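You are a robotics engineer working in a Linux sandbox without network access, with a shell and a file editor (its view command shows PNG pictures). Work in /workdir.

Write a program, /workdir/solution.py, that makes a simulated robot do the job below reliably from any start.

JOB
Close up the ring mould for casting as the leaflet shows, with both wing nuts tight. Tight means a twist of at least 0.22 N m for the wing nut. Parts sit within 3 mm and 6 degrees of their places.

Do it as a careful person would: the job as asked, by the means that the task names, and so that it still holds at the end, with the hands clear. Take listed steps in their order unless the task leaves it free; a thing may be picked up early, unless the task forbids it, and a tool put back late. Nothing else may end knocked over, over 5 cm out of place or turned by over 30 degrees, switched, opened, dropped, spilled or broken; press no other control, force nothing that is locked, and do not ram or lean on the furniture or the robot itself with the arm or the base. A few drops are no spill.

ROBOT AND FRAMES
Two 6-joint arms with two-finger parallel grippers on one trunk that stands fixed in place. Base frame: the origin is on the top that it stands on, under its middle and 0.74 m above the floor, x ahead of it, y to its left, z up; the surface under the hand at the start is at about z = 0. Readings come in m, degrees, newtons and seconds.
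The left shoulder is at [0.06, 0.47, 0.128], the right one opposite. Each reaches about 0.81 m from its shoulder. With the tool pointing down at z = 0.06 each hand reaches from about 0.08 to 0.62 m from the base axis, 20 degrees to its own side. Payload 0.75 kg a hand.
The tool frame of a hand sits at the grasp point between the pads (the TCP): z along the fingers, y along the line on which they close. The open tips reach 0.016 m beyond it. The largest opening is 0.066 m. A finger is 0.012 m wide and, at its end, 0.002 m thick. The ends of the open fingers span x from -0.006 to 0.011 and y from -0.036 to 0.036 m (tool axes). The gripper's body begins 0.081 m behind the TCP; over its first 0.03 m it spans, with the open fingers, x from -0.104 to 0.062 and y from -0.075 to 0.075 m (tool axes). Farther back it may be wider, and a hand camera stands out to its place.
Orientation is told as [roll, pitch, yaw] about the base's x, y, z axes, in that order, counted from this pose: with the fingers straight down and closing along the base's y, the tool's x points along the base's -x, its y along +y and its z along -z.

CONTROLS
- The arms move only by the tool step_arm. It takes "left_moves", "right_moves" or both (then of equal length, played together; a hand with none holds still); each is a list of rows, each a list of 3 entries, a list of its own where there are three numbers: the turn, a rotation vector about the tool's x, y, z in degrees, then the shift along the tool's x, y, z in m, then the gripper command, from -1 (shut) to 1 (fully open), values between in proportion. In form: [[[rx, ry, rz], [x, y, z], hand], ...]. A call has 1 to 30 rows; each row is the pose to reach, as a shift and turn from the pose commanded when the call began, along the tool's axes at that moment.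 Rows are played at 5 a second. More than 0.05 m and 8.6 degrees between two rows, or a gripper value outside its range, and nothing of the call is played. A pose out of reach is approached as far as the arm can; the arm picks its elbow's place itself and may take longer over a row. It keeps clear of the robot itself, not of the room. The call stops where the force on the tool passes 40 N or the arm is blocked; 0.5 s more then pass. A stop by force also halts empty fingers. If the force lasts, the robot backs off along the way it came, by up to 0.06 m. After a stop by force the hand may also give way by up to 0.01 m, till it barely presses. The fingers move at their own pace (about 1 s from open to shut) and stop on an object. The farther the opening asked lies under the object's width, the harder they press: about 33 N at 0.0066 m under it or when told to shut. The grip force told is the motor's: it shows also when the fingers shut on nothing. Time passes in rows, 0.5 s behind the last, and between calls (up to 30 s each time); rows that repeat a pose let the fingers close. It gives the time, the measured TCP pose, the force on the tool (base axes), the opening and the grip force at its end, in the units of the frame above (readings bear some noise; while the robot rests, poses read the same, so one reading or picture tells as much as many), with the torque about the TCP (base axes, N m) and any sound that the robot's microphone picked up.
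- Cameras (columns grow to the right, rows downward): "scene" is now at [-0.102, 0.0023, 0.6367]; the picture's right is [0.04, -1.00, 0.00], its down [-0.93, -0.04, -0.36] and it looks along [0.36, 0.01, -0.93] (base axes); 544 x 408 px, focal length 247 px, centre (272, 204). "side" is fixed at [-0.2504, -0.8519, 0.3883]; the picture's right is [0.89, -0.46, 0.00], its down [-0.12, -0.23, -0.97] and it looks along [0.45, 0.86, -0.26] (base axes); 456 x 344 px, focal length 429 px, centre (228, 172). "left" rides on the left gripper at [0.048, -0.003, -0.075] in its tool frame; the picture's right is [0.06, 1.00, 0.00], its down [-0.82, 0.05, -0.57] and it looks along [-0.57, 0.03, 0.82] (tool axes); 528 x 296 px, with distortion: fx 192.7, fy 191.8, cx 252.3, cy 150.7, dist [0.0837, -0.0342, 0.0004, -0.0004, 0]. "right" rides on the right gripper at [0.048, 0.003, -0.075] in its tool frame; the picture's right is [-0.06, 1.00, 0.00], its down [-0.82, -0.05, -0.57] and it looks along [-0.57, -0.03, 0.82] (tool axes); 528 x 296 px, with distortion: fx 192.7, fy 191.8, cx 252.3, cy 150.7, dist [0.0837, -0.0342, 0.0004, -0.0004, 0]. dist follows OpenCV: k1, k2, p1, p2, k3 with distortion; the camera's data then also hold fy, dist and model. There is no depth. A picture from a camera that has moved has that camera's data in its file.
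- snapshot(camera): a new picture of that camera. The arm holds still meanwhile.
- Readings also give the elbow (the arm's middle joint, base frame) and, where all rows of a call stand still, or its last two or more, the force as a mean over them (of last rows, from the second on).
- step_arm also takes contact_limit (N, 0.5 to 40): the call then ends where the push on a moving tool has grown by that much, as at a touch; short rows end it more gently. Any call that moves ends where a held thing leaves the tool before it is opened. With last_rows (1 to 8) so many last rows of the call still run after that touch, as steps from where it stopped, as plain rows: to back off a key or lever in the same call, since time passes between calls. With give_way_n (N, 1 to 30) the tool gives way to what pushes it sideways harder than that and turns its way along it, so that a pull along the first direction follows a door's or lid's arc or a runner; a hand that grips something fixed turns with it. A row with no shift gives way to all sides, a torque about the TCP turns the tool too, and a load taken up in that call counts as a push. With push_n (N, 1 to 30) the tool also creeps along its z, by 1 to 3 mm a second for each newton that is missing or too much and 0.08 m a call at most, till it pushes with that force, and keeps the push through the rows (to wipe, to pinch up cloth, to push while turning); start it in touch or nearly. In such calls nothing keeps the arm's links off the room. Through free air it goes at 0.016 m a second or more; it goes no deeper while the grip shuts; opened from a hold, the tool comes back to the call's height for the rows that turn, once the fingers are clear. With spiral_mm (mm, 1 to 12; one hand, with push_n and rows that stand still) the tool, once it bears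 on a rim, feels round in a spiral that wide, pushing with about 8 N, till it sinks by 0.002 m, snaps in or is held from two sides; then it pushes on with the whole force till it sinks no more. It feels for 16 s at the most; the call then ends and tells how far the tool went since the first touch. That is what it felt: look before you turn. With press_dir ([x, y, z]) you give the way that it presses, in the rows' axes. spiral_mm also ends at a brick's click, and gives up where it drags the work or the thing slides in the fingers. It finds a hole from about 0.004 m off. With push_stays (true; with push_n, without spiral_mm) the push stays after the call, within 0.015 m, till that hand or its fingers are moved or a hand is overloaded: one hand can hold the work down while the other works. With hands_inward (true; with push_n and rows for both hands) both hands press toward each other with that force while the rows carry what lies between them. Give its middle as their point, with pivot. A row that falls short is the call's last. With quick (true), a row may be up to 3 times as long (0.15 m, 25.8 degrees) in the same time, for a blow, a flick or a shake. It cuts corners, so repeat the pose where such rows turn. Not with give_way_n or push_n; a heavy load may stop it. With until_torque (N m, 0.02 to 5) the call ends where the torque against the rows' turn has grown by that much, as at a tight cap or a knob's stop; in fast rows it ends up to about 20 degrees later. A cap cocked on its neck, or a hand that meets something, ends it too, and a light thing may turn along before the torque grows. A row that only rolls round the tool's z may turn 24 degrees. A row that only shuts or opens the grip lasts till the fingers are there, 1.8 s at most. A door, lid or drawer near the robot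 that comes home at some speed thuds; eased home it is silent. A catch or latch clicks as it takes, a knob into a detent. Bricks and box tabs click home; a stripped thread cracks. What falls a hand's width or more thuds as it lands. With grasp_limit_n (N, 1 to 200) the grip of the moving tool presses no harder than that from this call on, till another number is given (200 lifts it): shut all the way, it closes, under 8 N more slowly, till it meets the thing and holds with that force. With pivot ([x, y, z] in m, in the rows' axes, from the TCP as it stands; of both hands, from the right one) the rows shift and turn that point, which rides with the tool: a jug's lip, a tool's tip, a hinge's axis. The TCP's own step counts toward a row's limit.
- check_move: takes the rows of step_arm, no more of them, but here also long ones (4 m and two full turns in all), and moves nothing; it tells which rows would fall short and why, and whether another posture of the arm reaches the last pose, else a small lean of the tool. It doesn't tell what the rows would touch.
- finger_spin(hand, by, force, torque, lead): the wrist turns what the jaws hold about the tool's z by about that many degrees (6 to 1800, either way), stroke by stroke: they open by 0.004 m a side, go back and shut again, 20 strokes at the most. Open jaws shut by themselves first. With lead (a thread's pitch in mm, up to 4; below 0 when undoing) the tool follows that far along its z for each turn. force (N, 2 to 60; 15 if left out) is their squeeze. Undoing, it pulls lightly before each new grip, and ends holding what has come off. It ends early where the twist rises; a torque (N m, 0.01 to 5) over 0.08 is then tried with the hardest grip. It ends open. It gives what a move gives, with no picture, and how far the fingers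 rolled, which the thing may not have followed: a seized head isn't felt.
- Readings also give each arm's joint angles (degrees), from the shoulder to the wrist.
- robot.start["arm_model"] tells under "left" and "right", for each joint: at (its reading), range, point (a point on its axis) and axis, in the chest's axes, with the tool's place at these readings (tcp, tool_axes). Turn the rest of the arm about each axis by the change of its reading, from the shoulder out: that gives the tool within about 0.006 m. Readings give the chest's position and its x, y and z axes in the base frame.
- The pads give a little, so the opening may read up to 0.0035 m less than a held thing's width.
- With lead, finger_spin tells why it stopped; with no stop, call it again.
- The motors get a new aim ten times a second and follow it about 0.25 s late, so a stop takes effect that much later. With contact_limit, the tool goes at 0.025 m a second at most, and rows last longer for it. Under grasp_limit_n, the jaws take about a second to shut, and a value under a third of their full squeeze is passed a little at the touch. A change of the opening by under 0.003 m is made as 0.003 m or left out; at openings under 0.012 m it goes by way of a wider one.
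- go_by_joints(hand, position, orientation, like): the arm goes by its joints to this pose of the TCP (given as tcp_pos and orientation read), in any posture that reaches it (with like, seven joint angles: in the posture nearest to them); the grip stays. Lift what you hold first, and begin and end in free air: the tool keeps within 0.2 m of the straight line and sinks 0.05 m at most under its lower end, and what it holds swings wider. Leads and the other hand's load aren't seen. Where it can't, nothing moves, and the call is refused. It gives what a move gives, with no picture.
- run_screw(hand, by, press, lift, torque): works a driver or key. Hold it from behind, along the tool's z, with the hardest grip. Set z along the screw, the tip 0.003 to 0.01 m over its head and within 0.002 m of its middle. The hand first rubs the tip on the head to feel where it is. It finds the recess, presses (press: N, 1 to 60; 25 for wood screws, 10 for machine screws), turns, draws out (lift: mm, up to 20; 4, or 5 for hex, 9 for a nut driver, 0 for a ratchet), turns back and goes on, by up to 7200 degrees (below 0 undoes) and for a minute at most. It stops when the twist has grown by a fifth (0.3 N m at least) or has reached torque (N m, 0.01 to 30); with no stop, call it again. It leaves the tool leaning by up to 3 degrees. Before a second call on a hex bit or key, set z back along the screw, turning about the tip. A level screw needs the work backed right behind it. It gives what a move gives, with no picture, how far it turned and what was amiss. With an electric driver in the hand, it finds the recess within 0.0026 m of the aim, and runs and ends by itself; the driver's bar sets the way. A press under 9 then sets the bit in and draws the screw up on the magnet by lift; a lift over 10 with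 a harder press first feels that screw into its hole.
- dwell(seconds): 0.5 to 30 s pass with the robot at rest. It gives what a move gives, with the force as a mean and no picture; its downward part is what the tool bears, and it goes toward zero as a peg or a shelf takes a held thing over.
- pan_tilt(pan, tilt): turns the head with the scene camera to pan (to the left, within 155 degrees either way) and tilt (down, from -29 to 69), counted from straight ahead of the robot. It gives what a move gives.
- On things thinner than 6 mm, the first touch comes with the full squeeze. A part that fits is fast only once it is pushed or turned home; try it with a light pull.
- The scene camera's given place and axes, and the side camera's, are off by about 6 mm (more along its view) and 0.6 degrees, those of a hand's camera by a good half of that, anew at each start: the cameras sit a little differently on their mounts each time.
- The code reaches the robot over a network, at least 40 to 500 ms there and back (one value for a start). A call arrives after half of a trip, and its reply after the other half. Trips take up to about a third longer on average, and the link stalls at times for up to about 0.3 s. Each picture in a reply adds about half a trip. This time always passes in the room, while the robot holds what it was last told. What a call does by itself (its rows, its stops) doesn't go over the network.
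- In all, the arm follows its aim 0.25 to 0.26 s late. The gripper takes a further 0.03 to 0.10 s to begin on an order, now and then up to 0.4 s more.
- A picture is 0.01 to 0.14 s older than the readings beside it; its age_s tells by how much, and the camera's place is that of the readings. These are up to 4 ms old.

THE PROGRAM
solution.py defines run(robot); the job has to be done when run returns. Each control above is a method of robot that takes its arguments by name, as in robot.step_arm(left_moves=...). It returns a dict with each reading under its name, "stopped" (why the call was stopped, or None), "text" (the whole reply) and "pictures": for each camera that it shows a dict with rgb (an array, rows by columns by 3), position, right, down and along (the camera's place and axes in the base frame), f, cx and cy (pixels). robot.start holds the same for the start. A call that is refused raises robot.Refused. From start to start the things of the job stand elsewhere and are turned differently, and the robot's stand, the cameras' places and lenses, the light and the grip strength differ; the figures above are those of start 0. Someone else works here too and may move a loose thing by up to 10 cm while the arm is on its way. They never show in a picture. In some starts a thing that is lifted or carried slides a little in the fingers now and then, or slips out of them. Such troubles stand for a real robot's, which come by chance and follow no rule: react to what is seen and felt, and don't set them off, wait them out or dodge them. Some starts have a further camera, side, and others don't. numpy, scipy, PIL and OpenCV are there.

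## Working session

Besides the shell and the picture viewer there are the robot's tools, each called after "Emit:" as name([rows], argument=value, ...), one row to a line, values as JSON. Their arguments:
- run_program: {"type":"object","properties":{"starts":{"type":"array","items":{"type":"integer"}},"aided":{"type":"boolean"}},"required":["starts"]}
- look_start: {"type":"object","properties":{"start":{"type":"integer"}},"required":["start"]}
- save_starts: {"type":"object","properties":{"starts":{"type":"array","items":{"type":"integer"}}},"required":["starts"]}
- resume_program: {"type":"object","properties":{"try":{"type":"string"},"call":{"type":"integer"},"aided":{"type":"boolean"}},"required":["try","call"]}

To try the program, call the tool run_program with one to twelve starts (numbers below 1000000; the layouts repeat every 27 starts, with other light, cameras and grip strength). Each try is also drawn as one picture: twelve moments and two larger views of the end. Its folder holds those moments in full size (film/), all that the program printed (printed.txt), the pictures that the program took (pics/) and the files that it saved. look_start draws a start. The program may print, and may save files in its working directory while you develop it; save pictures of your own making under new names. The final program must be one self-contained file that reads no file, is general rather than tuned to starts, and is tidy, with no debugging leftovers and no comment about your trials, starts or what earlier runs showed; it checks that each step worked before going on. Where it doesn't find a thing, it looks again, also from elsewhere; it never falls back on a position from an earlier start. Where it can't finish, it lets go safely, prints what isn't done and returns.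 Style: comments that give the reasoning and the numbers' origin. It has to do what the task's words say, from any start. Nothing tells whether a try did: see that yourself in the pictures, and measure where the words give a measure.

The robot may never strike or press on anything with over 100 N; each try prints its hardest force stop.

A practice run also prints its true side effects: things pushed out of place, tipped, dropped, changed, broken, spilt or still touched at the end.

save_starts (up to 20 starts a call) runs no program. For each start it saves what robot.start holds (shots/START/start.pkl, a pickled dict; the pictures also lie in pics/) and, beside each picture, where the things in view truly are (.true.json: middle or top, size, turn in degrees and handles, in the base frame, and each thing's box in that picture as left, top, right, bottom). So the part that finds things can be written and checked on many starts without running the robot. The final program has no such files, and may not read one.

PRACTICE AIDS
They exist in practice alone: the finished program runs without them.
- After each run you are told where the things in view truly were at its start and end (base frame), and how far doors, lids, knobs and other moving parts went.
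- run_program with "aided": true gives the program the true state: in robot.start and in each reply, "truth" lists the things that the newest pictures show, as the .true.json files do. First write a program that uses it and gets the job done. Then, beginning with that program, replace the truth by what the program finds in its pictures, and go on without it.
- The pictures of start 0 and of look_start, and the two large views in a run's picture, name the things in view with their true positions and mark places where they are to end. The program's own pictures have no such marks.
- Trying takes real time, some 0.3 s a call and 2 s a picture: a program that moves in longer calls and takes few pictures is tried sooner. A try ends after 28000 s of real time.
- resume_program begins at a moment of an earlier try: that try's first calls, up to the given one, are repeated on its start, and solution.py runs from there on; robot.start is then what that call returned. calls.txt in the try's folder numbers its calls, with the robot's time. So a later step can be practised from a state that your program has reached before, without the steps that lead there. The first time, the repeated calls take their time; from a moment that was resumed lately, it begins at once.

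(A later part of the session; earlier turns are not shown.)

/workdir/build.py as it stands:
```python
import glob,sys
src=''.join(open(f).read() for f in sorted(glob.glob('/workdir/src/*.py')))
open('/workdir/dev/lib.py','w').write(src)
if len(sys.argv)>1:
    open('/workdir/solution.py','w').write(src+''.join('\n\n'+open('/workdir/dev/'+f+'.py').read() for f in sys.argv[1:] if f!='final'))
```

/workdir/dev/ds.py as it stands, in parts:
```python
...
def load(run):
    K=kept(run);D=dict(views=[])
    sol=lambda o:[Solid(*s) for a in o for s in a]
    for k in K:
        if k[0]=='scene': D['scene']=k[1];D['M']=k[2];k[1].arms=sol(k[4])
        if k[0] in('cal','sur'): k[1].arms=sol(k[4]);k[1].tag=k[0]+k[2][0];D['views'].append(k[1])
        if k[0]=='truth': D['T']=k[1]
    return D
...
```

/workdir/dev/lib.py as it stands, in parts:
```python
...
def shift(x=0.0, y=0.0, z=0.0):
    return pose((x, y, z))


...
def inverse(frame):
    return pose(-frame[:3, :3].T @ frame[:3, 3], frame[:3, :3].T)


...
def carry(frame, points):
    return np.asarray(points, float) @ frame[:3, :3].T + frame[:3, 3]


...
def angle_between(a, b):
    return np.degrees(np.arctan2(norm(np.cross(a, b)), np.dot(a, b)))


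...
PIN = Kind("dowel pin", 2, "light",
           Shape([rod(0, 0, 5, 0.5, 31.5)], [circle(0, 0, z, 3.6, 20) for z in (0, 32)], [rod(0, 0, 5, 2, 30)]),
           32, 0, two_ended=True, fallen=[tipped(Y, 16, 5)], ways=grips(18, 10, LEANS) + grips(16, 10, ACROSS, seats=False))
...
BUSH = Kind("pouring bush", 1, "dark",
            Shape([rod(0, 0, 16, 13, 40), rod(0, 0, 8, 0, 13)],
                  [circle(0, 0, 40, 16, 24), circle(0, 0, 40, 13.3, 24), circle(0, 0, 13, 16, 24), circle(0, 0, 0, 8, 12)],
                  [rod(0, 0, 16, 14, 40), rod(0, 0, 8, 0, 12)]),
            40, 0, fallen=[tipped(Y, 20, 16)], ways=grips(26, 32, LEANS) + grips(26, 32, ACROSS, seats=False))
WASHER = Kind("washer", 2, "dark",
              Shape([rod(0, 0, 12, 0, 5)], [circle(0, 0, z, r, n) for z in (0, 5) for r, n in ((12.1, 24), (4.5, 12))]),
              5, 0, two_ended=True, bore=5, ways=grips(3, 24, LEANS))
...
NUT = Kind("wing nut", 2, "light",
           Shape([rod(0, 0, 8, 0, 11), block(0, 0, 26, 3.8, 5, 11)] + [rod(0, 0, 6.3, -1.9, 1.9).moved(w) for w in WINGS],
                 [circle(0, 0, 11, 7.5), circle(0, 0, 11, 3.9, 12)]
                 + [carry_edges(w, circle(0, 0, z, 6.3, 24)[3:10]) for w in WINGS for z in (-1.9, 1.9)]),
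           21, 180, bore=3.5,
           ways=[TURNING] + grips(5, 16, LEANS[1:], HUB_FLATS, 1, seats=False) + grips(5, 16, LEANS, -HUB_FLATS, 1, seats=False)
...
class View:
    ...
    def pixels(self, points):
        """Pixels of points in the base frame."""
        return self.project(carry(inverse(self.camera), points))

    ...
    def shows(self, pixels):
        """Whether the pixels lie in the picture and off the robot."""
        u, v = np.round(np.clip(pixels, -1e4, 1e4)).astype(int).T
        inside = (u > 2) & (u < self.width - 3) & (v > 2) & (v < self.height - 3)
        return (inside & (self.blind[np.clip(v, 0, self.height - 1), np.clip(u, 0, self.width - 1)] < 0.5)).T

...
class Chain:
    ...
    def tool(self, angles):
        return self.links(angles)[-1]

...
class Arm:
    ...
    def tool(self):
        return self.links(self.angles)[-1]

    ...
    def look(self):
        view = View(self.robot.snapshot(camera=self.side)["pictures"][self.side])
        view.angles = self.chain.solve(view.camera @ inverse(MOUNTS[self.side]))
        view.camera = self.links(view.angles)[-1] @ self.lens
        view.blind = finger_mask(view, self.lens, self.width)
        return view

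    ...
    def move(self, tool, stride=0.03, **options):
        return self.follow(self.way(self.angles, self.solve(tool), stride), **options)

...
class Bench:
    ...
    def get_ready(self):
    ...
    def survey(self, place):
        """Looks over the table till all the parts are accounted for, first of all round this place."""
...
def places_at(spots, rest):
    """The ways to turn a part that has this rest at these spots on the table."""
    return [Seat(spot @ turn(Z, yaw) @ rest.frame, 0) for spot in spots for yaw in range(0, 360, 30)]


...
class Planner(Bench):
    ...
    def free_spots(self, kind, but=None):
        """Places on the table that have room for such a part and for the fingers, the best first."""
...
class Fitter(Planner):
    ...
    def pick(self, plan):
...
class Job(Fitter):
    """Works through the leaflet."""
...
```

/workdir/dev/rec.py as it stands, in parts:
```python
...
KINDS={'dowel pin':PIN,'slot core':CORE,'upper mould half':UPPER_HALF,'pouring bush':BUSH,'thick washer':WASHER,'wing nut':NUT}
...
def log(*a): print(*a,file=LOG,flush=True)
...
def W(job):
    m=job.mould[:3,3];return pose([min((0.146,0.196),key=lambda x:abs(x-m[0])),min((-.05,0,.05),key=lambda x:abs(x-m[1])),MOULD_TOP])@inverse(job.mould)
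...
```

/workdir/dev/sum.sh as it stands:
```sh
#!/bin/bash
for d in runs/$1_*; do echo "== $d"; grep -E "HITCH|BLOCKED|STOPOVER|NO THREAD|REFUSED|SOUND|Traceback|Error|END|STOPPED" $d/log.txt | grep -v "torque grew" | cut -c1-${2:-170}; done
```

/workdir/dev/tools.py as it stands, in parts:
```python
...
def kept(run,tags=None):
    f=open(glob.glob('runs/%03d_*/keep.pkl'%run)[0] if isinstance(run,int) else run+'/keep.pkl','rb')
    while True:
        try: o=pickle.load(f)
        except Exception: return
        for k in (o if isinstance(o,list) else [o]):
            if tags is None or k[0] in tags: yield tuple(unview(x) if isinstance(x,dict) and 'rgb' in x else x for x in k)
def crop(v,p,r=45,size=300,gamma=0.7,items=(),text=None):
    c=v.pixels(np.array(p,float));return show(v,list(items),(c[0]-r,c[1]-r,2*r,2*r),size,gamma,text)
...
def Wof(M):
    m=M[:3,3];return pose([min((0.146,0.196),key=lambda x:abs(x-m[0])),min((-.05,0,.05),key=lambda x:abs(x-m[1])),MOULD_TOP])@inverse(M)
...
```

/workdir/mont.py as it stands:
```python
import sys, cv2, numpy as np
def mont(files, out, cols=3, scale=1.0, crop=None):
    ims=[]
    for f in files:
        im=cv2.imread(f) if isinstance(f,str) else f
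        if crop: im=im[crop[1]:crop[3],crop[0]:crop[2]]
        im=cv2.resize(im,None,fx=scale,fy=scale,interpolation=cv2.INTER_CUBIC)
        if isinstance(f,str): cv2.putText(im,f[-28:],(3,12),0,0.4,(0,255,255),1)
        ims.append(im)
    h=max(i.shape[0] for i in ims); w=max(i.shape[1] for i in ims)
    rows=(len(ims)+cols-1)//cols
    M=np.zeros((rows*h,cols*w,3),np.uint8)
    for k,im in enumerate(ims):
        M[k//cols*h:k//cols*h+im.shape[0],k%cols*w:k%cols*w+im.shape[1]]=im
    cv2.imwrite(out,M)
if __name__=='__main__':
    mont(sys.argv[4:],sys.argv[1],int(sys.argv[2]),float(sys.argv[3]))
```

Emit:
run_program(starts=[4,20,7,21,17,24], aided=true)

```text
start 4: the program ran to its end; ended at 1160 s after 677 calls; force stops 0; side effects: none; picture: runs/030_start4/film.png
truly, at the start (base frame, m): dowel pin middle [0.232, 0.015, 0.016], turned 140.0 degrees; dowel pin middle [0.302, 0.312, 0.016], turned 30.0 degrees; slot core middle [-0.037, 0.126, 0.015], turned -153.0 degrees; slot core middle [0.133, 0.136, 0.015], turned 39.0 degrees; slot core middle [0.036, 0.309, 0.015], turned 158.0 degrees; slot core middle [0.215, 0.106, 0.015], turned -14.0 degrees; upper mould half middle [0.244, -0.332, 0.017], turned -69.0 degrees; pouring bush middle [0.246, 0.135, 0.016], turned 12.0 degrees; thick washer middle [0.23, 0.051, 0.003], turned -95.0 degrees; thick washer middle [0.049, -0.062, 0.003], turned 104.0 degrees; wing nut middle [-0.001, -0.148, 0.011], turned -176.0 degrees; wing nut middle [0.003, -0.318, 0.011], turned -2.0 degrees; mould leaflet middle [0.45, 0.018, 0.133], turned -89.0 degrees; dowel holder middle [0.224, 0.259, 0.008], turned -84.0 degrees; aluminium ingot middle [0.451, 0.295, 0.016], turned 3.0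 degrees; aluminium ingot middle [0.446, 0.37, 0.016], turned -2.0 degrees
truly, at the end (base frame, m): dowel pin middle [0.109, -0.129, 0.028], turned -144.0 degrees; dowel pin middle [0.183, 0.029, 0.028], turned 61.0 degrees; slot core middle [0.118, -0.085, 0.027], turned 90.0 degrees; slot core middle [0.174, -0.015, 0.027], turned 90.0 degrees; slot core middle [0.118, -0.015, 0.027], turned -90.0 degrees; slot core middle [0.174, -0.085, 0.027], turned 90.0 degrees; upper mould half middle [0.146, -0.049, 0.041], turned -90.0 degrees; pouring bush middle [0.146, -0.049, 0.064], turned -101.0 degrees; thick washer middle [0.145, 0.029, 0.038], turned 101.0 degrees; thick washer middle [0.146, -0.128, 0.038], turned -31.0 degrees; wing nut middle [0.146, -0.129, 0.052], turned 157.0 degrees; wing nut middle [0.146, 0.029, 0.052], turned 157.0 degrees; aluminium ingot middle [0.446, 0.37, 0.016], turned -2.0 degrees; dowel holder middle [0.224, 0.259, 0.008], turned -84.0 degrees; raw d-ring middle [0.253, -0.725, 0.027], turned -90.0 degrees; raw rectangle ring middle [0.21, -0.725, 0.025], turned -90.0 degrees
The mould is closed and both wing nuts are tight.

start 20: the program ran to its end; ended at 1885 s after 668 calls; force stops 0; side effects: none; picture: runs/030_start20/film.png
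truly, at the start (base frame, m): dowel pin middle [0.159, 0.163, 0.016], turned 60.0 degrees; dowel pin middle [0.019, 0.143, 0.016], turned 13.0 degrees; slot core middle [0.122, 0.071, 0.015], turned -56.0 degrees; slot core middle [0.317, -0.002, 0.015], turned -143.0 degrees; slot core middle [0.118, 0.177, 0.015], turned 39.0 degrees; slot core middle [0.316, 0.152, 0.015], turned 99.0 degrees; upper mould half middle [0.239, -0.359, 0.017], turned 102.0 degrees; pouring bush middle [0.085, 0.288, 0.016], turned 67.0 degrees; thick washer middle [0.136, -0.125, 0.003], turned 142.0 degrees; thick washer middle [0.105, -0.229, 0.003], turned -112.0 degrees; wing nut middle [0.095, -0.005, 0.011], turned -17.0 degrees; wing nut middle [0.079, -0.15, 0.011], turned 110.0 degrees; mould leaflet middle [0.489, -0.047, 0.133], turned -90.0 degrees; dowel holder middle [0.174, 0.301, 0.008], turned -114.0 degrees
truly, at the end (base frame, m): dowel pin middle [0.159, -0.079, 0.028], turned -120.0 degrees; dowel pin middle [0.233, 0.079, 0.028], turned 12.0 degrees; slot core middle [0.168, -0.035, 0.027], turned -90.0 degrees; slot core middle [0.224, -0.035, 0.027], turned -90.0 degrees; slot core middle [0.224, 0.035, 0.027], turned 90.0 degrees; slot core middle [0.168, 0.035, 0.027], turned 90.0 degrees; upper mould half middle [0.196, 0.001, 0.041], turned -90.0 degrees; pouring bush middle [0.033, 0.052, 0.016], turned -126.0 degrees; thick washer middle [0.136, -0.125, 0.003], turned 142.0 degrees; thick washer middle [0.105, -0.229, 0.003], turned -112.0 degrees; wing nut middle [0.095, -0.005, 0.011], turned -17.0 degrees; wing nut middle [0.079, -0.15, 0.011], turned 110.0 degrees; raw rectangle ring middle [0.26, -0.675, 0.025], turned -90.0 degrees; raw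 d-ring middle [0.303, -0.675, 0.027], turned -90.0 degrees; dowel holder middle [0.174, 0.301, 0.008], turned -114.0 degrees; raw slider middle [0.217, -0.675, 0.026], turned -90.0 degrees
Stopped: no pouring bush was found.
Not done: 1 x pouring bush not fitted, 2 x wing nut not fitted, 2 x washer not fitted, 2 x wing nut not tight.

start 7: the program ran to its end; ended at 1270 s after 648 calls; force stops 0; side effects: none; picture: runs/030_start7/film.png
truly, at the start (base frame, m): dowel pin middle [0.069, -0.026, 0.005], turned -89.0 degrees; slot core middle [0.246, 0.021, 0.015], turned 167.0 degrees; slot core middle [0.244, -0.036, 0.015], turned -153.0 degrees; slot core middle [0.137, 0.324, 0.015], turned 109.0 degrees; slot core middle [0.068, 0.244, 0.015], turned 30.0 degrees; upper mould half middle [0.223, -0.269, 0.017], turned 109.0 degrees; pouring bush middle [0.266, 0.174, 0.021], turned -103.0 degrees; thick washer middle [0.115, 0.099, 0.003], turned -121.0 degrees; thick washer middle [0.306, 0.042, 0.003], turned 172.0 degrees; wing nut middle [-0.016, -0.168, 0.011], turned -74.0 degrees; wing nut middle [0.013, -0.24, 0.011], turned 108.0 degrees; mould leaflet middle [0.465, -0.085, 0.133], turned -94.0 degrees; dowel holder middle [0.218, 0.217, 0.008], turned -79.0 degrees; aluminium ingot middle [0.451, 0.295, 0.016], turned 3.0 degrees; aluminium ingot middle [0.446, 0.37, 0.016], turned -2.0 degrees
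truly, at the end (base frame, m): dowel pin middle [0.109, -0.129, 0.028], turned 13.0 degrees; dowel pin middle [0.183, 0.029, 0.028], turned 1.0 degrees; slot core middle [0.118, -0.085, 0.027], turned 90.0 degrees; slot core middle [0.174, -0.085, 0.027], turned 90.0 degrees; slot core middle [0.118, -0.015, 0.027], turned 90.0 degrees; slot core middle [0.174, -0.015, 0.027], turned 90.0 degrees; upper mould half middle [0.146, -0.05, 0.041], turned 90.0 degrees; pouring bush middle [0.147, -0.05, 0.064], turned 42.0 degrees; thick washer middle [0.146, 0.029, 0.038], turned 127.0 degrees; wing nut middle [0.146, -0.129, 0.052], turned 155.0 degrees; wing nut middle [0.146, 0.029, 0.052], turned -23.0 degrees; aluminium ingot middle [0.446, 0.37, 0.016], turned -2.0 degrees; raw d-ring middle [0.253, -0.725, 0.027], turned -90.0 degrees; raw rectangle ring middle [0.21, -0.725, 0.025], turned -90.0 degrees; aluminium ingot middle [0.451, 0.295, 0.016], turned 3.0 degrees; raw slider middle [0.167, -0.725, 0.026], turned -90.0 degrees
The mould is closed and both wing nuts are tight.

start 21: the program ran to its end; ended at 955 s after 593 calls; force stops 0; side effects: none; picture: runs/030_start21/film.png
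truly, at the start (base frame, m): dowel pin middle [0.275, 0.249, 0.016], turned 166.0 degrees; dowel pin middle [0.314, 0.198, 0.016], turned 166.0 degrees; slot core middle [0.366, 0.312, 0.015], turned 140.0 degrees; slot core middle [0.167, 0.286, 0.015], turned -62.0 degrees; slot core middle [0.087, 0.17, 0.015], turned 112.0 degrees; slot core middle [0.01, 0.308, 0.015], turned -22.0 degrees; upper mould half middle [0.211, -0.298, 0.017], turned 3.0 degrees; pouring bush middle [0.25, 0.213, 0.016], turned 167.0 degrees; thick washer middle [0.315, 0.111, 0.003], turned 23.0 degrees; thick washer middle [0.027, 0.11, 0.003], turned -68.0 degrees; wing nut middle [0.243, -0.091, 0.011], turned -72.0 degrees; wing nut middle [0.349, -0.174, 0.011], turned 15.0 degrees; mould leaflet middle [0.509, -0.049, 0.133], turned -91.0 degrees; aluminium ingot middle [0.496, 0.47, 0.016], turned -2.0 degrees; aluminium ingot middle [0.501, 0.395, 0.016], turned 3.0 degrees; dowel holder middle [0.233, 0.335, 0.008], turned -84.0 degrees
truly, at the end (base frame, m): dowel pin middle [0.159, -0.029, 0.028], turned 90.0 degrees; dowel pin middle [0.233, 0.129, 0.028], turned 15.0 degrees; slot core middle [0.168, 0.085, 0.027], turned 90.0 degrees; slot core middle [0.168, 0.015, 0.027], turned -90.0 degrees; slot core middle [0.224, 0.085, 0.027], turned 90.0 degrees; slot core middle [0.224, 0.015, 0.027], turned 90.0 degrees; upper mould half middle [0.195, 0.049, 0.041], turned -90.0 degrees; pouring bush middle [0.196, 0.049, 0.064], turned -16.0 degrees; thick washer middle [0.195, -0.029, 0.038], turned 52.0 degrees; thick washer middle [0.196, 0.128, 0.038], turned -83.0 degrees; wing nut middle [0.196, 0.129, 0.052], turned 10.0 degrees; wing nut middle [0.196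, -0.029, 0.052], turned 145.0 degrees; raw rectangle ring middle [0.26, -0.625, 0.025], turned -90.0 degrees; raw slider middle [0.217, -0.625, 0.026], turned -90.0 degrees; raw d-ring middle [0.303, -0.625, 0.027], turned -90.0 degrees; dowel holder middle [0.233, 0.335, 0.008], turned -84.0 degrees
The mould is closed and both wing nuts are tight.

start 17: the program ran to its end; ended at 1076 s after 627 calls; force stops 0; side effects: none; picture: runs/030_start17/film.png
truly, at the start (base frame, m): dowel pin middle [0.234, 0.175, 0.016], turned 67.0 degrees; dowel pin middle [-0.015, 0.148, 0.016], turned -9.0 degrees; slot core middle [0.3, 0.079, 0.015], turned -113.0 degrees; slot core middle [0.291, -0.013, 0.015], turned 67.0 degrees; slot core middle [-0.019, 0.236, 0.015], turned -72.0 degrees; slot core middle [-0.069, 0.08, 0.015], turned 81.0 degrees; upper mould half middle [0.198, -0.175, 0.017], turned 47.0 degrees; pouring bush middle [0.299, 0.162, 0.02], turned -163.0 degrees; thick washer middle [0.063, 0.216, 0.003], turned -58.0 degrees; thick washer middle [0.112, 0.271, 0.003], turned -93.0 degrees; wing nut middle [0.062, 0.101, 0.011], turned 15.0 degrees; wing nut middle [0.003, -0.316, 0.011], turned 138.0 degrees; mould leaflet middle [0.438, 0.018, 0.133], turned -92.0 degrees; aluminium ingot middle [0.451, 0.395, 0.016], turned 3.0 degrees; aluminium ingot middle [0.446, 0.47, 0.016], turned -2.0 degrees; dowel holder middle [0.206, 0.32, 0.008], turned -90.0 degrees
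truly, at the end (base frame, m): dowel pin middle [0.109, -0.029, 0.028], turned 69.0 degrees; dowel pin middle [0.183, 0.129, 0.028], turned 9.0 degrees; slot core middle [0.174, 0.085, 0.027], turned 90.0 degrees; slot core middle [0.174, 0.015, 0.027], turned -90.0 degrees; slot core middle [0.118, 0.085, 0.027], turned 90.0 degrees; slot core middle [0.118, 0.015, 0.027], turned -90.0 degrees; upper mould half middle [0.146, 0.049, 0.041], turned 90.0 degrees; pouring bush middle [0.146, 0.05, 0.064], turned 48.0 degrees; thick washer middle [0.146, 0.128, 0.038], turned 28.0 degrees; wing nut middle [0.146, 0.129, 0.052], turned -175.0 degrees; wing nut middle [0.146, -0.029, 0.052], turned -23.0 degrees; raw d-ring middle [0.253, -0.625, 0.027], turned -90.0 degrees; raw rectangle ring middle [0.21, -0.625, 0.025], turned -90.0 degrees; raw slider middle [0.167, -0.625, 0.026], turned -90.0 degrees; dowel holder middle [0.206, 0.32, 0.008], turned -90.0 degrees; aluminium ingot middle [0.446, 0.47, 0.016], turned -2.0 degrees
The mould is closed and both wing nuts are tight.

start 24: the program ran to its end; ended at 1108 s after 616 calls; force stops 0; side effects: none; picture: runs/030_start24/film.png
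truly, at the start (base frame, m): dowel pin middle [0.177, 0.089, 0.016], turned 7.0 degrees; dowel pin middle [0.112, 0.056, 0.016], turned -37.0 degrees; slot core middle [0.286, 0.08, 0.015], turned -180.0 degrees; slot core middle [0.262, -0.011, 0.015], turned -74.0 degrees; slot core middle [0.124, 0.278, 0.015], turned 72.0 degrees; slot core middle [0.211, -0.258, 0.015], turned -44.0 degrees; upper mould half middle [0.383, -0.424, 0.017], turned -42.0 degrees; pouring bush middle [0.301, -0.15, 0.02], turned -110.0 degrees; thick washer middle [0.014, -0.098, 0.003], turned -176.0 degrees; thick washer middle [0.12, -0.149, 0.003], turned -148.0 degrees; wing nut middle [0.12, -0.325, 0.011], turned 126.0 degrees; wing nut middle [0.233, -0.326, 0.011], turned 80.0 degrees; mould leaflet middle [0.466, -0.039, 0.133], turned -88.0 degrees; dowel holder middle [0.256, 0.22, 0.008], turned -90.0 degrees; raw d-ring middle [0.303, -0.725, 0.027], turned -90.0 degrees; raw rectangle ring middle [0.26, -0.725, 0.025], turned -90.0 degrees
truly, at the end (base frame, m): dowel pin middle [0.159, -0.129, 0.028], turned -162.0 degrees; dowel pin middle [0.233, 0.029, 0.028], turned 113.0 degrees; slot core middle [0.224, -0.015, 0.027], turned -90.0 degrees; slot core middle [0.168, -0.085, 0.027], turned 90.0 degrees; slot core middle [0.168, -0.015, 0.027], turned 90.0 degrees; slot core middle [0.224, -0.085, 0.027], turned -90.0 degrees; upper mould half middle [0.195, -0.05, 0.041], turned -90.0 degrees; pouring bush middle [0.196, -0.05, 0.064], turned -125.0 degrees; thick washer middle [0.197, 0.029, 0.038], turned 80.0 degrees; thick washer middle [0.196, -0.129, 0.038], turned -43.0 degrees; wing nut middle [0.196, 0.029, 0.052], turned -30.0 degrees; wing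 nut middle [0.196, -0.129, 0.052], turned -37.0 degrees; raw rectangle ring middle [0.26, -0.725, 0.025], turned -90.0 degrees; raw d-ring middle [0.303, -0.725, 0.027], turned -90.0 degrees; raw slider middle [0.217, -0.725, 0.026], turned -90.0 degrees; dowel holder middle [0.256, 0.22, 0.008], turned -90.0 degrees
The mould is closed and both wing nuts are tight.
```

```bash
cd /workdir && dev/sum.sh 030 190
```

```text
== runs/030_start17
  BLOCKED [ 0.13 -0.37  9.79] [ 0.9 -0.4 12.3]
  BLOCKED [-0.03 -0.36  9.74] [ 0.  -2.  12.7]
PLAN wing nut left -15.6 lean 15 cost 2.0 open 30 nut(57,101)0.97 -> [260.   0.   0.] STOPOVER 29.5s call 375
PLAN wing nut right -12.8 lean 15 cost 2.0 open 30 nut(1,-315)0.89 -> [260.   0.   0.] STOPOVER 17.1s call 434
END t 1075.8 calls 627 real 1318 cpu 126 MB 306
== runs/030_start20
PLAN pouring bush left -21.7 lean 90 cost 6.0 open 46 bushL(80,287)0.72 -> [80. 60. 16.] STOPOVER 66.1s call 246
STOPPED step_arm stopped in row 8 (left hand): the held thing left the tool; the commanded pose is now the measured one
HITCH in travel : the left arm was stopped on its way t 615.5 call 280
HITCH in check_hold : the pouring bush slipped out of the fingers t 615.5 call 280
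HITCH in choose : no pouring bush was found t 824.9 call 343
HITCH in choose : no pouring bush was found t 1024.0 call 405
HITCH in choose : no pouring bush was found t 1188.0 call 457
HITCH in choose : no pouring bush was found t 1375.5 call 514
HITCH in choose : no pouring bush was found t 1542.7 call 565
HITCH in choose : no pouring bush was found t 1735.7 call 622
HITCH in choose : no pouring bush was found t 1880.1 call 667
END t 1885.0 calls 668 real 1845 cpu 240 MB 872
== runs/030_start21
HITCH in find_again : the slot core isn't where it was t 241.8 call 145
STOPPED step_arm stopped in row 5 (left hand): the held thing left the tool; the commanded pose is now the measured one
HITCH in check_hold : the slot core slipped out of the fingers t 277.0 call 162
  BLOCKED [-0.34 -0.53  8.15] [ 2.2  0.6 11.8]
PLAN wing nut right -10.5 lean 0 cost 0.0 open 30 nut(245,-91)0.95 -> [320.   0.   0.] STOPOVER 5.2s call 395
END t 955.0 calls 593 real 1125 cpu 73 MB 268
== runs/030_start24
  BLOCKED [ 1.09 -0.78  7.6 ] [0.7 1.7 5.2]
  BLOCKED [-0.24  1.79 13.41] [-2.1 -2.2 13. ]
HITCH in pick : there is no room for the fingers at the slot core t 406.4 call 216
  BLOCKED [ 0.74  0.02 10.82] [-0.9 -3.4  5.9]
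  BLOCKED [-0.08 -0.29 10.55] [-1.  -0.2  4.5]
PLAN wing nut right -13.2 lean 33 cost 3.2 open 30 nut(121,-326)0.86 -> [  80. -160.    0.] STOPOVER 14.9s call 423
END t 1107.8 calls 616 real 1253 cpu 90 MB 274
== runs/030_start4
  BLOCKED [ 0.13 -0.27  4.02] [-0.2 -2.   0.4]
  BLOCKED [ 0.41 -1.68  3.29] [ 1.1 -3.6  1.7]
  BLOCKED [ 0.2  -1.4  10.71] [ 0.7 -2.2 -1.6]
  BLOCKED [-0.2  -0.23  7.69] [-0.8  3.3  7.7]
  BLOCKED [ 0.32 -0.85 12.19] [ 0.5 -2.2  0.6]
  BLOCKED [ 0.61 -0.23  7.28] [ 0.2 -1.5  7.7]
PLAN wing nut right -13.6 lean 33 cost 3.2 open 30 nut(3,-319)0.76 -> [ 280. -100.    0.] STOPOVER 16.5s call 481
END t 1160.1 calls 677 real 1368 cpu 97 MB 330
== runs/030_start7
PLAN dowel pin right -23.3 lean 70 cost 4.7 open 24 pinL(67,-26)0.73 -> [252.   -86.14   5.  ] STOPOVER 76.4s call 116
STOPPED step_arm stopped in row 6 (left hand): the held thing left the tool; the commanded pose is now the measured one
HITCH in check_hold : the pouring bush slipped out of the fingers t 704.1 call 338
END t 1269.9 calls 648 real 1458 cpu 194 MB 380
```

```bash
cd /workdir && awk '/PLAN pouring/{f=1} f' runs/030_start20/log.txt | grep -v "sight" | cut -c1-200 | head -70
```

```text
PLAN pouring bush left -21.7 lean 90 cost 6.0 open 46 bushL(80,287)0.72 -> [80. 60. 16.] STOPOVER 66.1s call 246
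  take_in left [0.07 0.28 0.07] 5/5 0.3s []
  again [-0.03 -0.06  0.96  1.14  0.41 -1.8 ] sh 0.55 mk 0.21 from plan [-0.03 -0.06  0.91  0.75  1.56 -1.78] T[-0.5  0.2  1.8] tilt 90 yaw 67.0
  reached [ 0.12  0.11 -0.03  0.05 -0.48  0.74] [-0.2 -1.6  2.2]
  picked 0.0314 33.1 hold [ 0.07 -0.14 -0.07 -0.14  0.03 -0.14]
  hold [ 0.    0.   -0.   -0.    0.    1.25] 0.0314 T[-1.  -0.   0.2] tilt 90 yaw -1.0
  lined 3 [-0.15  0.5   0.83]
  hold [ 0. -0. -0.  0.  0. -0.] 0.0314 T[-1.2  0.5  0.6] tilt 90 yaw 0.0
  lowered [ 0.49  0.47 -0.7 ] [ 0.4 -0.7  9.9]
  set down
CHECKPOINT 268 t 586.9 
PLAN pouring bush left -9.6 lean 40 cost 2.7 open 46 bushL(80,80)1.00 -> [192.51   1.37  43.96] 1.0s call 268
  take_in left [0.08 0.13 0.05] 5/5 0.4s ['bushL(83,85)0.60']
  again [-0.09 -0.02 -0.4   0.84 -5.76  0.17] sh 0.80 mk 0.28 from plan [-0.09 -0.02  0.44  3.59 -0.75  0.2 ] T[-1.2  2.7 -0.2] tilt 90 yaw 0.0
  reached [-0.24  0.88  0.6  -0.12  0.16  0.2 ] [-0.7  3.5  2.3]
  picked 0.0312 32.6 hold [-0.16  0.1   0.64  0.47 -0.13 -0.3 ]
STOPPED step_arm stopped in row 8 (left hand): the held thing left the tool; the commanded pose is now the measured one
HITCH in travel : the left arm was stopped on its way t 615.5 call 280
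HITCH in check_hold : the pouring bush slipped out of the fingers t 615.5 call 280
  take_in left [0.12 0.06 0.17] 4/5 0.2s []
  take_in left [0.12 0.06 0.17] 4/5 0.3s []
  take_in left [0.12 0.18 0.17] 4/5 0.1s []
  take_in right [ 0.12 -0.24  0.17] 4/5 0.2s []
  take_in left [0.3  0.24 0.17] 4/5 0.2s []
  take_in right [ 0.24 -0.24  0.17] 4/5 0.3s []
  take_in left [0.06 0.24 0.17] 4/5 0.1s []
  take_in right [ 0.06 -0.18  0.17] 4/5 0.5s []
  take_in left [0.36 0.3  0.17] 4/5 0.2s []
  take_in right [ 0.3  -0.42  0.17] 4/5 0.3s []
  take_in left [0.24 0.54 0.17] 4/5 0.2s []
  take_in left [-0.    0.18  0.17] 4/5 0.4s []
  take_in right [ 0.24 -0.18  0.17] 4/5 0.5s []
  take_in right [ 0.24 -0.36  0.17] 4/5 0.3s []
  take_in right [-0.   -0.18  0.17] 4/5 0.7s []
  take_in left [0.24 0.36 0.17] 4/5 0.3s []
surveyed ['wash(102,-227)1.01', 'nut(76,-150)0.99', 'nut(92,-4)0.99', 'wash(133,-124)0.97']
CHECKPOINT 343 t 824.9 
HITCH in choose : no pouring bush was found t 824.9 call 343
  take_in left [0.18 0.18 0.17] 4/5 0.4s []
  take_in left [0.   0.18 0.17] 4/5 0.4s []
  take_in right [ 0.12 -0.18  0.17] 4/5 0.8s []
  take_in left [0.36 0.3  0.17] 4/5 0.6s []
  take_in left [0.3  0.42 0.17] 4/5 0.4s []
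  take_in right [ 0.36 -0.06  0.17] 4/5 0.7s []
  take_in right [ 0.06 -0.12  0.17] 4/5 0.9s []
  take_in right [ 0.36 -0.42  0.17] 4/5 0.6s []
  take_in right [ 0.36 -0.42  0.17] 4/5 0.6s []
  take_in left [0.06 0.18 0.17] 4/5 0.5s []
  take_in right [ 0.18 -0.3   0.17] 4/5 0.8s []
  take_in left [0.3  0.42 0.17] 4/5 0.6s []
  take_in left [0.3  0.3  0.17] 4/5 0.7s []
  take_in left [0.06 0.12 0.17] 4/5 0.7s []
  take_in right [ 0.12 -0.18  0.17] 4/5 1.0s []
  take_in left [0.24 0.36 0.17] 4/5 0.6s []
surveyed ['wash(133,-124)1.00', 'nut(76,-150)1.00', 'wash(102,-227)0.99', 'nut(92,-4)0.96']
CHECKPOINT 405 t 1024.0 
HITCH in choose : no pouring bush was found t 1024.0 call 405
  take_in left [0.3  0.18 0.17] 4/5 0.7s []
  take_in left [-0.    0.24  0.17] 4/5 0.6s []
  take_in right [ 0.3  -0.3   0.17] 4/5 0.9s []
  take_in right [-0.   -0.18  0.17] 4/5 0.9s []
  take_in left [0.36 0.42 0.17] 4/5 0.8s []
  take_in right [ 0.3  -0.48  0.17] 4/5 0.7s []
  take_in right [ 0.18 -0.12  0.17] 4/5 1.5s []
  take_in left [0.36 0.3  0.17] 4/5 0.9s []
  take_in left [0.06 0.18 0.17] 4/5 0.6s []
  take_in right [ 0.06 -0.24  0.17] 4/5 0.9s []
  take_in left [0.24 0.54 0.17] 4/5 0.7s []
  take_in right [ 0.36 -0.42  0.17] 4/5 0.6s []
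  take_in right [ 0.36 -0.42  0.17] 4/5 0.9s []
```

```bash
cd /workdir && cat > dev/t58.py <<'EOF'
from tools import *
ims=[]
P=np.array([.033,.052,.016])
for i,(_,v,loose,fixed,T,M,rob) in enumerate(kept('runs/030_start20',('take',))):
    b=[t for t in T if t['name']=='pouring bush']
    if not b or norm(np.array(b[0]['centre'])-P)>.01: continue
    p=carry(inverse(Wof(M)),P);d=norm(v.camera[:3,3]-p)
    if d<.3 and v.shows(v.pixels(p[None]))[0]:
        ims.append(crop(v,p,50,300,text='%d %.2f'%(i,d)))
print(len(ims),b)
mont(ims[:12],'v/a.png',4)
EOF
python3 dev/t58.py
```

```text
7 [{'name': 'pouring bush', 'centre': [0.033, 0.052, 0.016], 'size': [0.032, 0.032, 0.04], 'yaw': -126.0, 'tilt': 90, 'foot_top_z': [-0.006, 0.038]}]
```

View /workdir/v/a.png

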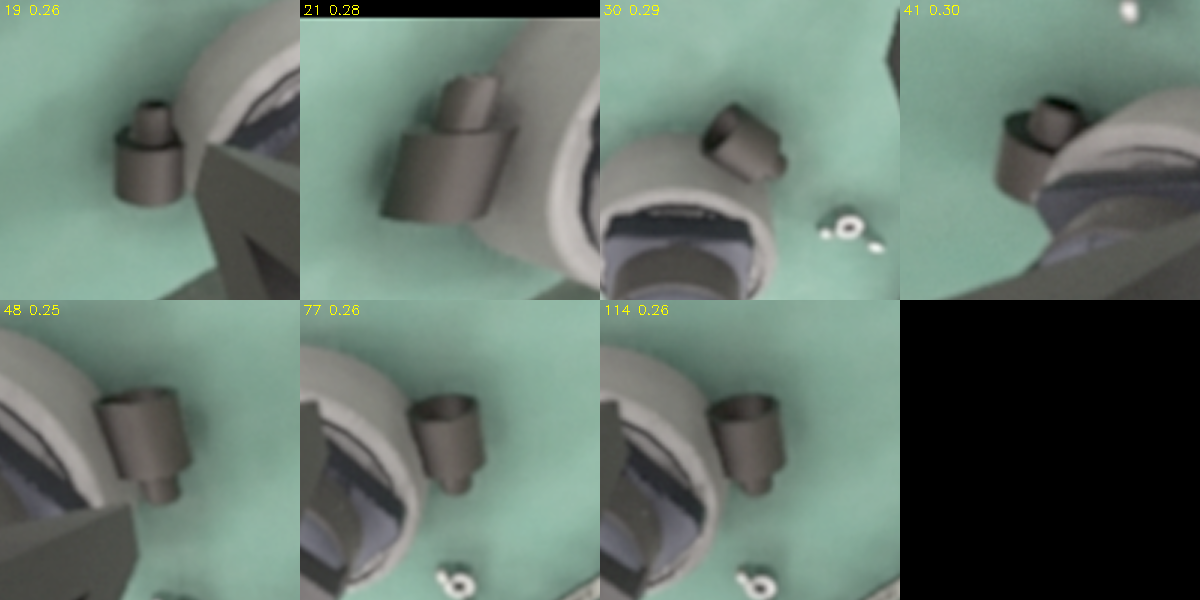

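```bash
cd /workdir && grep -l "left the tool" runs/*/log.txt; cat > dev/t59.py <<'EOF'
from tools import *
for f in sorted(glob.glob('runs/0[12-9][0-9]_*/log.pkl')):
    try: S,L=pickle.load(open(f,'rb'))
    except Exception: continue
    for i,(n,k,r) in enumerate(L):
        if isinstance(r,dict) and 'left the tool' in str(r.get('stopped')):
            side='left' if 'left_moves' in k else 'right'
            print(f,i,r['stopped'][:30])
            for n2,k2,r2 in L[i-3:i+3]:
                if isinstance(r2,dict): print('   ',n2,len(k2.get(side+'_moves',[])),r2['t'],r2[side+'_tcp_pos'],r2[side+'_grip_width'],[x for x in r2['text'].split('\n') if 'sound' in x or 'hear' in x])
EOF
python3 dev/t59.py; for d in runs/02[5-9]_* runs/030_*; do echo $d $(grep -c "picked" $d/log.txt) $(grep -c "left the tool" $d/log.txt); done
```

```text
runs/028_start16/log.txt
runs/030_start20/log.txt
runs/030_start21/log.txt
runs/030_start7/log.txt
runs/028_start16/log.pkl 145 stopped in row 7 (left hand): 
    step_arm 3 275.6 [0.347, 0.0291, 0.0405] 0.0302 []
    step_arm 3 276.8 [0.3467, 0.0301, 0.0328] 0.0302 []
    step_arm 3 278.5 [0.3468, 0.0301, 0.0326] 0.0151 []
    step_arm 7 280.7 [0.346, 0.0306, 0.0728] 0.0 []
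    go_by_joints 0 281.5 [0.3462, 0.0303, 0.0721] 0.0 []
    step_arm 3 282.8 [0.346, 0.0307, 0.0718] 0.0 []
runs/028_start16/log.pkl 282 stopped in row 6 (right hand):
    step_arm 3 522.5 [0.2116, -0.2584, 0.0397] 0.05 []
    step_arm 3 523.9 [0.2103, -0.2602, 0.0322] 0.05 []
    step_arm 3 525.6 [0.2109, -0.2608, 0.0314] 0.0356 []
    step_arm 7 527.7 [0.2109, -0.2613, 0.0719] 0.0 []
    go_by_joints 0 528.5 [0.2107, -0.2612, 0.0719] 0.0 []
    step_arm 3 529.8 [0.2107, -0.2611, 0.072] 0.0 []
runs/030_start20/log.pkl 278 stopped in row 8 (left hand): 
    step_arm 3 606.3 [0.0967, 0.0888, 0.0346] 0.0464 []
    step_arm 3 608.1 [0.0958, 0.0881, 0.0345] 0.0312 []
    step_arm 9 610.9 [0.0933, 0.0909, 0.0724] 0.0312 []
    step_arm 14 614.3 [0.1133, 0.0773, 0.0921] 0.0 []
    go_by_joints 0 615.5 [0.1125, 0.0772, 0.0925] 0.0 []
    step_arm 12 619.1 [0.1201, 0.0722, 0.1367] 0.0656 []
runs/030_start21/log.pkl 159 stopped in row 5 (left hand): 
    step_arm 3 270.5 [0.0948, 0.2986, 0.0359] 0.0299 []
    step_arm 3 271.6 [0.0942, 0.3016, 0.0297] 0.0299 []
    step_arm 3 273.0 [0.0939, 0.3023, 0.0288] 0.0155 []
    step_arm 7 275.0 [0.0936, 0.302, 0.0659] 0.0 []
    go_by_joints 0 275.8 [0.0935, 0.3023, 0.066] 0.0 []
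    step_arm 3 277.0 [0.0935, 0.3022, 0.066] 0.0 []
runs/030_start7/log.pkl 335 stopped in row 6 (left hand): 
    step_arm 3 697.1 [0.2635, 0.1699, 0.0501] 0.0464 []
    step_arm 3 698.3 [0.2637, 0.1697, 0.0429] 0.0464 []
    step_arm 3 699.8 [0.2634, 0.1702, 0.0418] 0.0308 []
    step_arm 7 702.0 [0.2626, 0.1709, 0.0804] 0.0 []
    go_by_joints 0 702.8 [0.2626, 0.1709, 0.0804] 0.0 []
    step_arm 3 704.1 [0.2626, 0.171, 0.0805] 0.0 []
runs/025_start9 0 0
runs/026_start9 0 0
runs/027_start9 3 0
runs/028_start1 13 0
runs/028_start11 13 0
runs/028_start16 13 2
runs/028_start20 12 0
runs/028_start4 11 0
runs/028_start7 14 0
runs/029_start4 0 0
runs/030_start17 14 0
runs/030_start20 9 1
runs/030_start21 13 1
runs/030_start24 13 0
runs/030_start4 13 0
runs/030_start7 13 1
```

```bash
cd /workdir && for d in 028_start16 030_start21 030_start7; do echo == $d; grep -v "sight" runs/$d/log.txt | grep -B4 -A9 "left the tool" | grep -E "PLAN|again|left the tool|surveyed|take_in" | cut -c1-220; done; cat > dev/t60.py <<'EOF'
from tools import *
for f,i,nm in (('028_start16',145,'core'),('028_start16',282,'upper'),('030_start20',278,'bush'),('030_start21',159,'core'),('030_start7',335,'bush')):
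    S,L=pickle.load(open('runs/%s/log.pkl'%f,'rb'));print(f,nm)
    last=None
    for j in range(i-8,i+12):
        r=L[j][2]
        if isinstance(r,dict) and 'truth' in r:
            side='left' if 'left_moves' in L[i][1] else 'right'
            T=[t for t in r['truth'] if nm in t['name']]
            if T:
                t=min(T,key=lambda t:norm(np.array(t['centre'][:2])-L[i][2][side+'_tcp_pos'][:2]));o=(t['centre'],t['yaw'],t['tilt'])
                if o!=last: print('  ',j-i,r['t'],o)
                last=o
    print(L[i][2]['text'][:900])
EOF
python3 dev/t60.py | cut -c1-260 | grep -vE "joint|elbow|chest|head pan|right_|torque|orientation"
```

```text
== 028_start16
PLAN slot core left -5.5 lean 0 cost 0.0 open 30 core(348,30)1.01 -> [167.29  34.65  12.  ] 0.1s call 137
  take_in left [0.35 0.03 0.08] 9/9 0.4s []
  again [-0.03  0.07  0.37 -0.27  0.08 -0.63] sh 0.88 mk 0.48 from plan [-0.03  0.07 -0.26 -0.46 -0.29 -0.63] T[-0.   0.6  1.1] tilt 0 yaw -131.0
STOPPED step_arm stopped in row 7 (left hand): the held thing left the tool; the commanded pose is now the measured one
  take_in left [0.36 0.12 0.17] 9/9 0.7s []
surveyed ['half(212,-261)1.04', 'bush(337,-51)1.05', 'core(42,263)0.99', 'wash(98,35)0.99', 'nut(332,-154)0.98', 'core(331,251)0.97', 'wash(337,163)0.97', 'nut(277,-101)0.91', 'coreL(365,40)0.80']
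PLAN slot core left -5.5 lean 0 cost 0.0 open 30 core(42,263)0.99 -> [167.29  34.65  12.  ] 0.0s call 150
  take_in left [0.04 0.26 0.08] 9/9 0.3s []
  again [ 0.06  0.02 -0.07  0.03  0.23 -0.53] sh 0.88 mk 0.41 from plan [ 0.06  0.02 -0.41  2.2   0.47 -0.53] T[0.1 0.2 1. ] tilt 0 yaw -33.0
PLAN upper half right -5.1 lean 0 cost 0.0 open 50 half(212,-261)1.04 -> [195.26  -0.38  24.  ] 0.1s call 272
  take_in right [ 0.21 -0.26  0.07] 6/6 0.6s []
  again [ 0.02  0.07 -0.6   1.35 -1.43 -0.64] sh 0.92 mk 0.37 from plan [ 0.02  0.07 -0.76  0.93 -0.83 -0.64] T[ 0.1 -0.2  0.6] tilt 0 yaw 115.0
STOPPED step_arm stopped in row 6 (right hand): the held thing left the tool; the commanded pose is now the measured one
  take_in right [ 0.18 -0.3   0.17] 6/6 0.4s []
surveyed ['half(213,-267)0.90', 'wash(336,163)0.97', 'wash(98,34)0.97', 'bush(337,-51)0.94', 'nut(277,-100)0.86', 'nut(332,-154)0.81']
PLAN upper half right -5.1 lean 0 cost 0.0 open 50 half(213,-267)0.90 -> [195.26  -0.38  24.  ] 0.1s call 287
  take_in right [ 0.21 -0.26  0.08] 6/6 0.4s []
  again [ 0.01  0.01  1.26 -0.99  1.12 -0.71] sh 0.94 mk 0.37 from plan [ 0.01  0.01  1.38 -1.56  1.51 -0.71] T[ 0.5 -0.2  0.7] tilt 0 yaw 115.0
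== 030_start21
PLAN slot core left -6.7 lean 15 cost 1.0 open 30 core(95,308)0.88 -> [170.14  15.59  12.04] 0.4s call 151
  take_in left [0.1  0.29 0.07] 8/8 0.6s []
  again [-0.01  0.01  0.66  0.   -0.03 -0.04] sh 0.87 mk 0.28 from plan [-0.01  0.01  0.89  0.75 -0.09 -0.04] T[0.4 0.8 0.6] tilt 0 yaw -73.0
STOPPED step_arm stopped in row 5 (left hand): the held thing left the tool; the commanded pose is now the measured one
  take_in left [0.12 0.3  0.17] 8/8 0.8s []
surveyed ['half(211,-301)1.02', 'core(13,308)1.06', 'wash(317,112)1.00', 'nut(245,-91)0.95', 'wash(31,111)0.91', 'bushL(252,214)0.91', 'core(94,309)0.86', 'nut(349,-173)0.83']
PLAN slot core left -6.7 lean 15 cost 1.0 open 30 core(94,309)0.86 -> [170.14  15.59  12.04] 0.5s call 164
  take_in left [0.1  0.29 0.07] 8/8 0.6s []
  again [-0.01 -0.    0.35 -0.04  0.07  0.01] sh 0.80 mk 0.26 from plan [-0.01 -0.    0.71  1.31  0.83  0.01] T[0.8 0.1 0.5] tilt 0 yaw -67.0
== 030_start7
PLAN pouring bush left -5.6 lean 0 cost 0.0 open 46 bush(265,176)0.95 -> [144.55 -48.42  43.99] 0.4s call 325
  take_in left [0.26 0.18 0.08] 5/5 0.3s []
  again [ 0.06 -0.03  0.01  0.52  0.19  0.93] sh 0.73 mk 0.17 from plan [ 0.06 -0.03  0.01  0.52  0.19  0.93] T[-2.6 -0.4  0.1] tilt 6 yaw -103.0
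STOPPED step_arm stopped in row 6 (left hand): the held thing left the tool; the commanded pose is now the measured one
  take_in left [0.3  0.18 0.17] 5/5 0.5s []
surveyed ['wash(114,101)1.04', 'nut(13,-240)0.91', 'wash(305,45)0.88', 'nut(-16,-167)0.84', 'bushL(297,198)0.84']
PLAN pouring bush left -9.2 lean 55 cost 3.7 open 46 bushL(297,198)0.84 -> [144.55 -48.42  43.99] 1.1s call 340
  take_in left [0.34 0.2  0.07] 4/5 0.3s []
  again [ 0.02  0.08 -0.47 -2.06 -0.06 -1.52] sh 0.86 mk 0.23 from plan [ 0.02  0.08 -0.47 -2.07  0.1  -1.5 ] T[0.4 0.2 1.5] tilt 90 yaw -81.0
028_start16 core
   -8 269.6 ([0.348, 0.031, 0.015], -131.0, 0)
   -1 278.5 ([0.349, 0.03, 0.015], -131.0, 0)
   0 280.7 ([0.366, 0.043, 0.008], -114.0, 90)
t: 280.7
left_tcp_pos: [0.346, 0.0306, 0.0728]
left_contact_force: [-5.5, 6.1, -1.7]
left_mean force: [0.9, -0.65, -2.73]
left_grip_width: 0.0
left_gripper_force: 23.0
stopped in row 7 (left han
028_start16 upper
   -8 516.2 ([0.214, -0.262, 0.017], 115.0, 0)
   -1 525.6 ([0.213, -0.263, 0.017], 115.0, 0)
   0 527.7 ([0.213, -0.265, 0.017], 115.0, 0)
t: 527.7
left_tcp_pos: [0.259, 0.4647, 0.254]
left_contact_force: [0.3, 0.0, 0.8]
left_grip_width: 0.0234
left_gripper_force: 0.1
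stopped in row 6 (right hand): the held thing left the tool; the commanded pose is now the measured o
030_start20 bushTraceback (most recent call last):
  File "/workdir/dev/t60.py", line 12, in <module>
    if o!=last: print('  ',j-i,r['t'],o)
                               ~^^^^^
KeyError: 't'
```

```bash
cd /workdir && cat > dev/n6.py <<'EOF'
def near_truth(job,kind,place):
    c=carry(W(job),place);T=[t for t in ROBOT.truth or [] if KINDS.get(t['name']) is kind]
    return min(T,key=lambda t:norm(np.array(t['centre'][:2])-c[:2]),default=None),c
def main(robot):
    job=Job(robot);job.get_ready();job.last_place=job.mould[:3,3];job.survey(job.last_place)
    rng=np.random.default_rng(1)
    for kind in (WASHER,WASHER,PIN,PIN,BUSH,NUT,NUT,NUT,NUT,NUT,NUT):
        try:
            things=[t for t in job.loose if t.kind is kind and t.rest is kind.rests[0]]
            if not things: continue
            plan=job.plan(things,places_at(job.free_spots(kind)[:2],kind.rests[0]))
            if not plan: continue
            job.pick(plan);arm=plan.arm
            arm.opening=arm.width+0.012;arm.move(shift(z=0.012)@arm.tool,0.004);job.held=None
            arm.look();t,c=near_truth(job,kind,plan.thing.middle)
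            print(kind.name,'lean %.0f'%angle_between(arm.tool[:3,2],-Z),t and (np.round((t['centre']-c)[:2]*1e3),t['centre'][2],t['yaw'],t['tilt']))
            job.survey(job.last_place)
        except Hitch as h: print(h)
EOF
python3 build.py rec hooks n6
```

```text
(no output)
```

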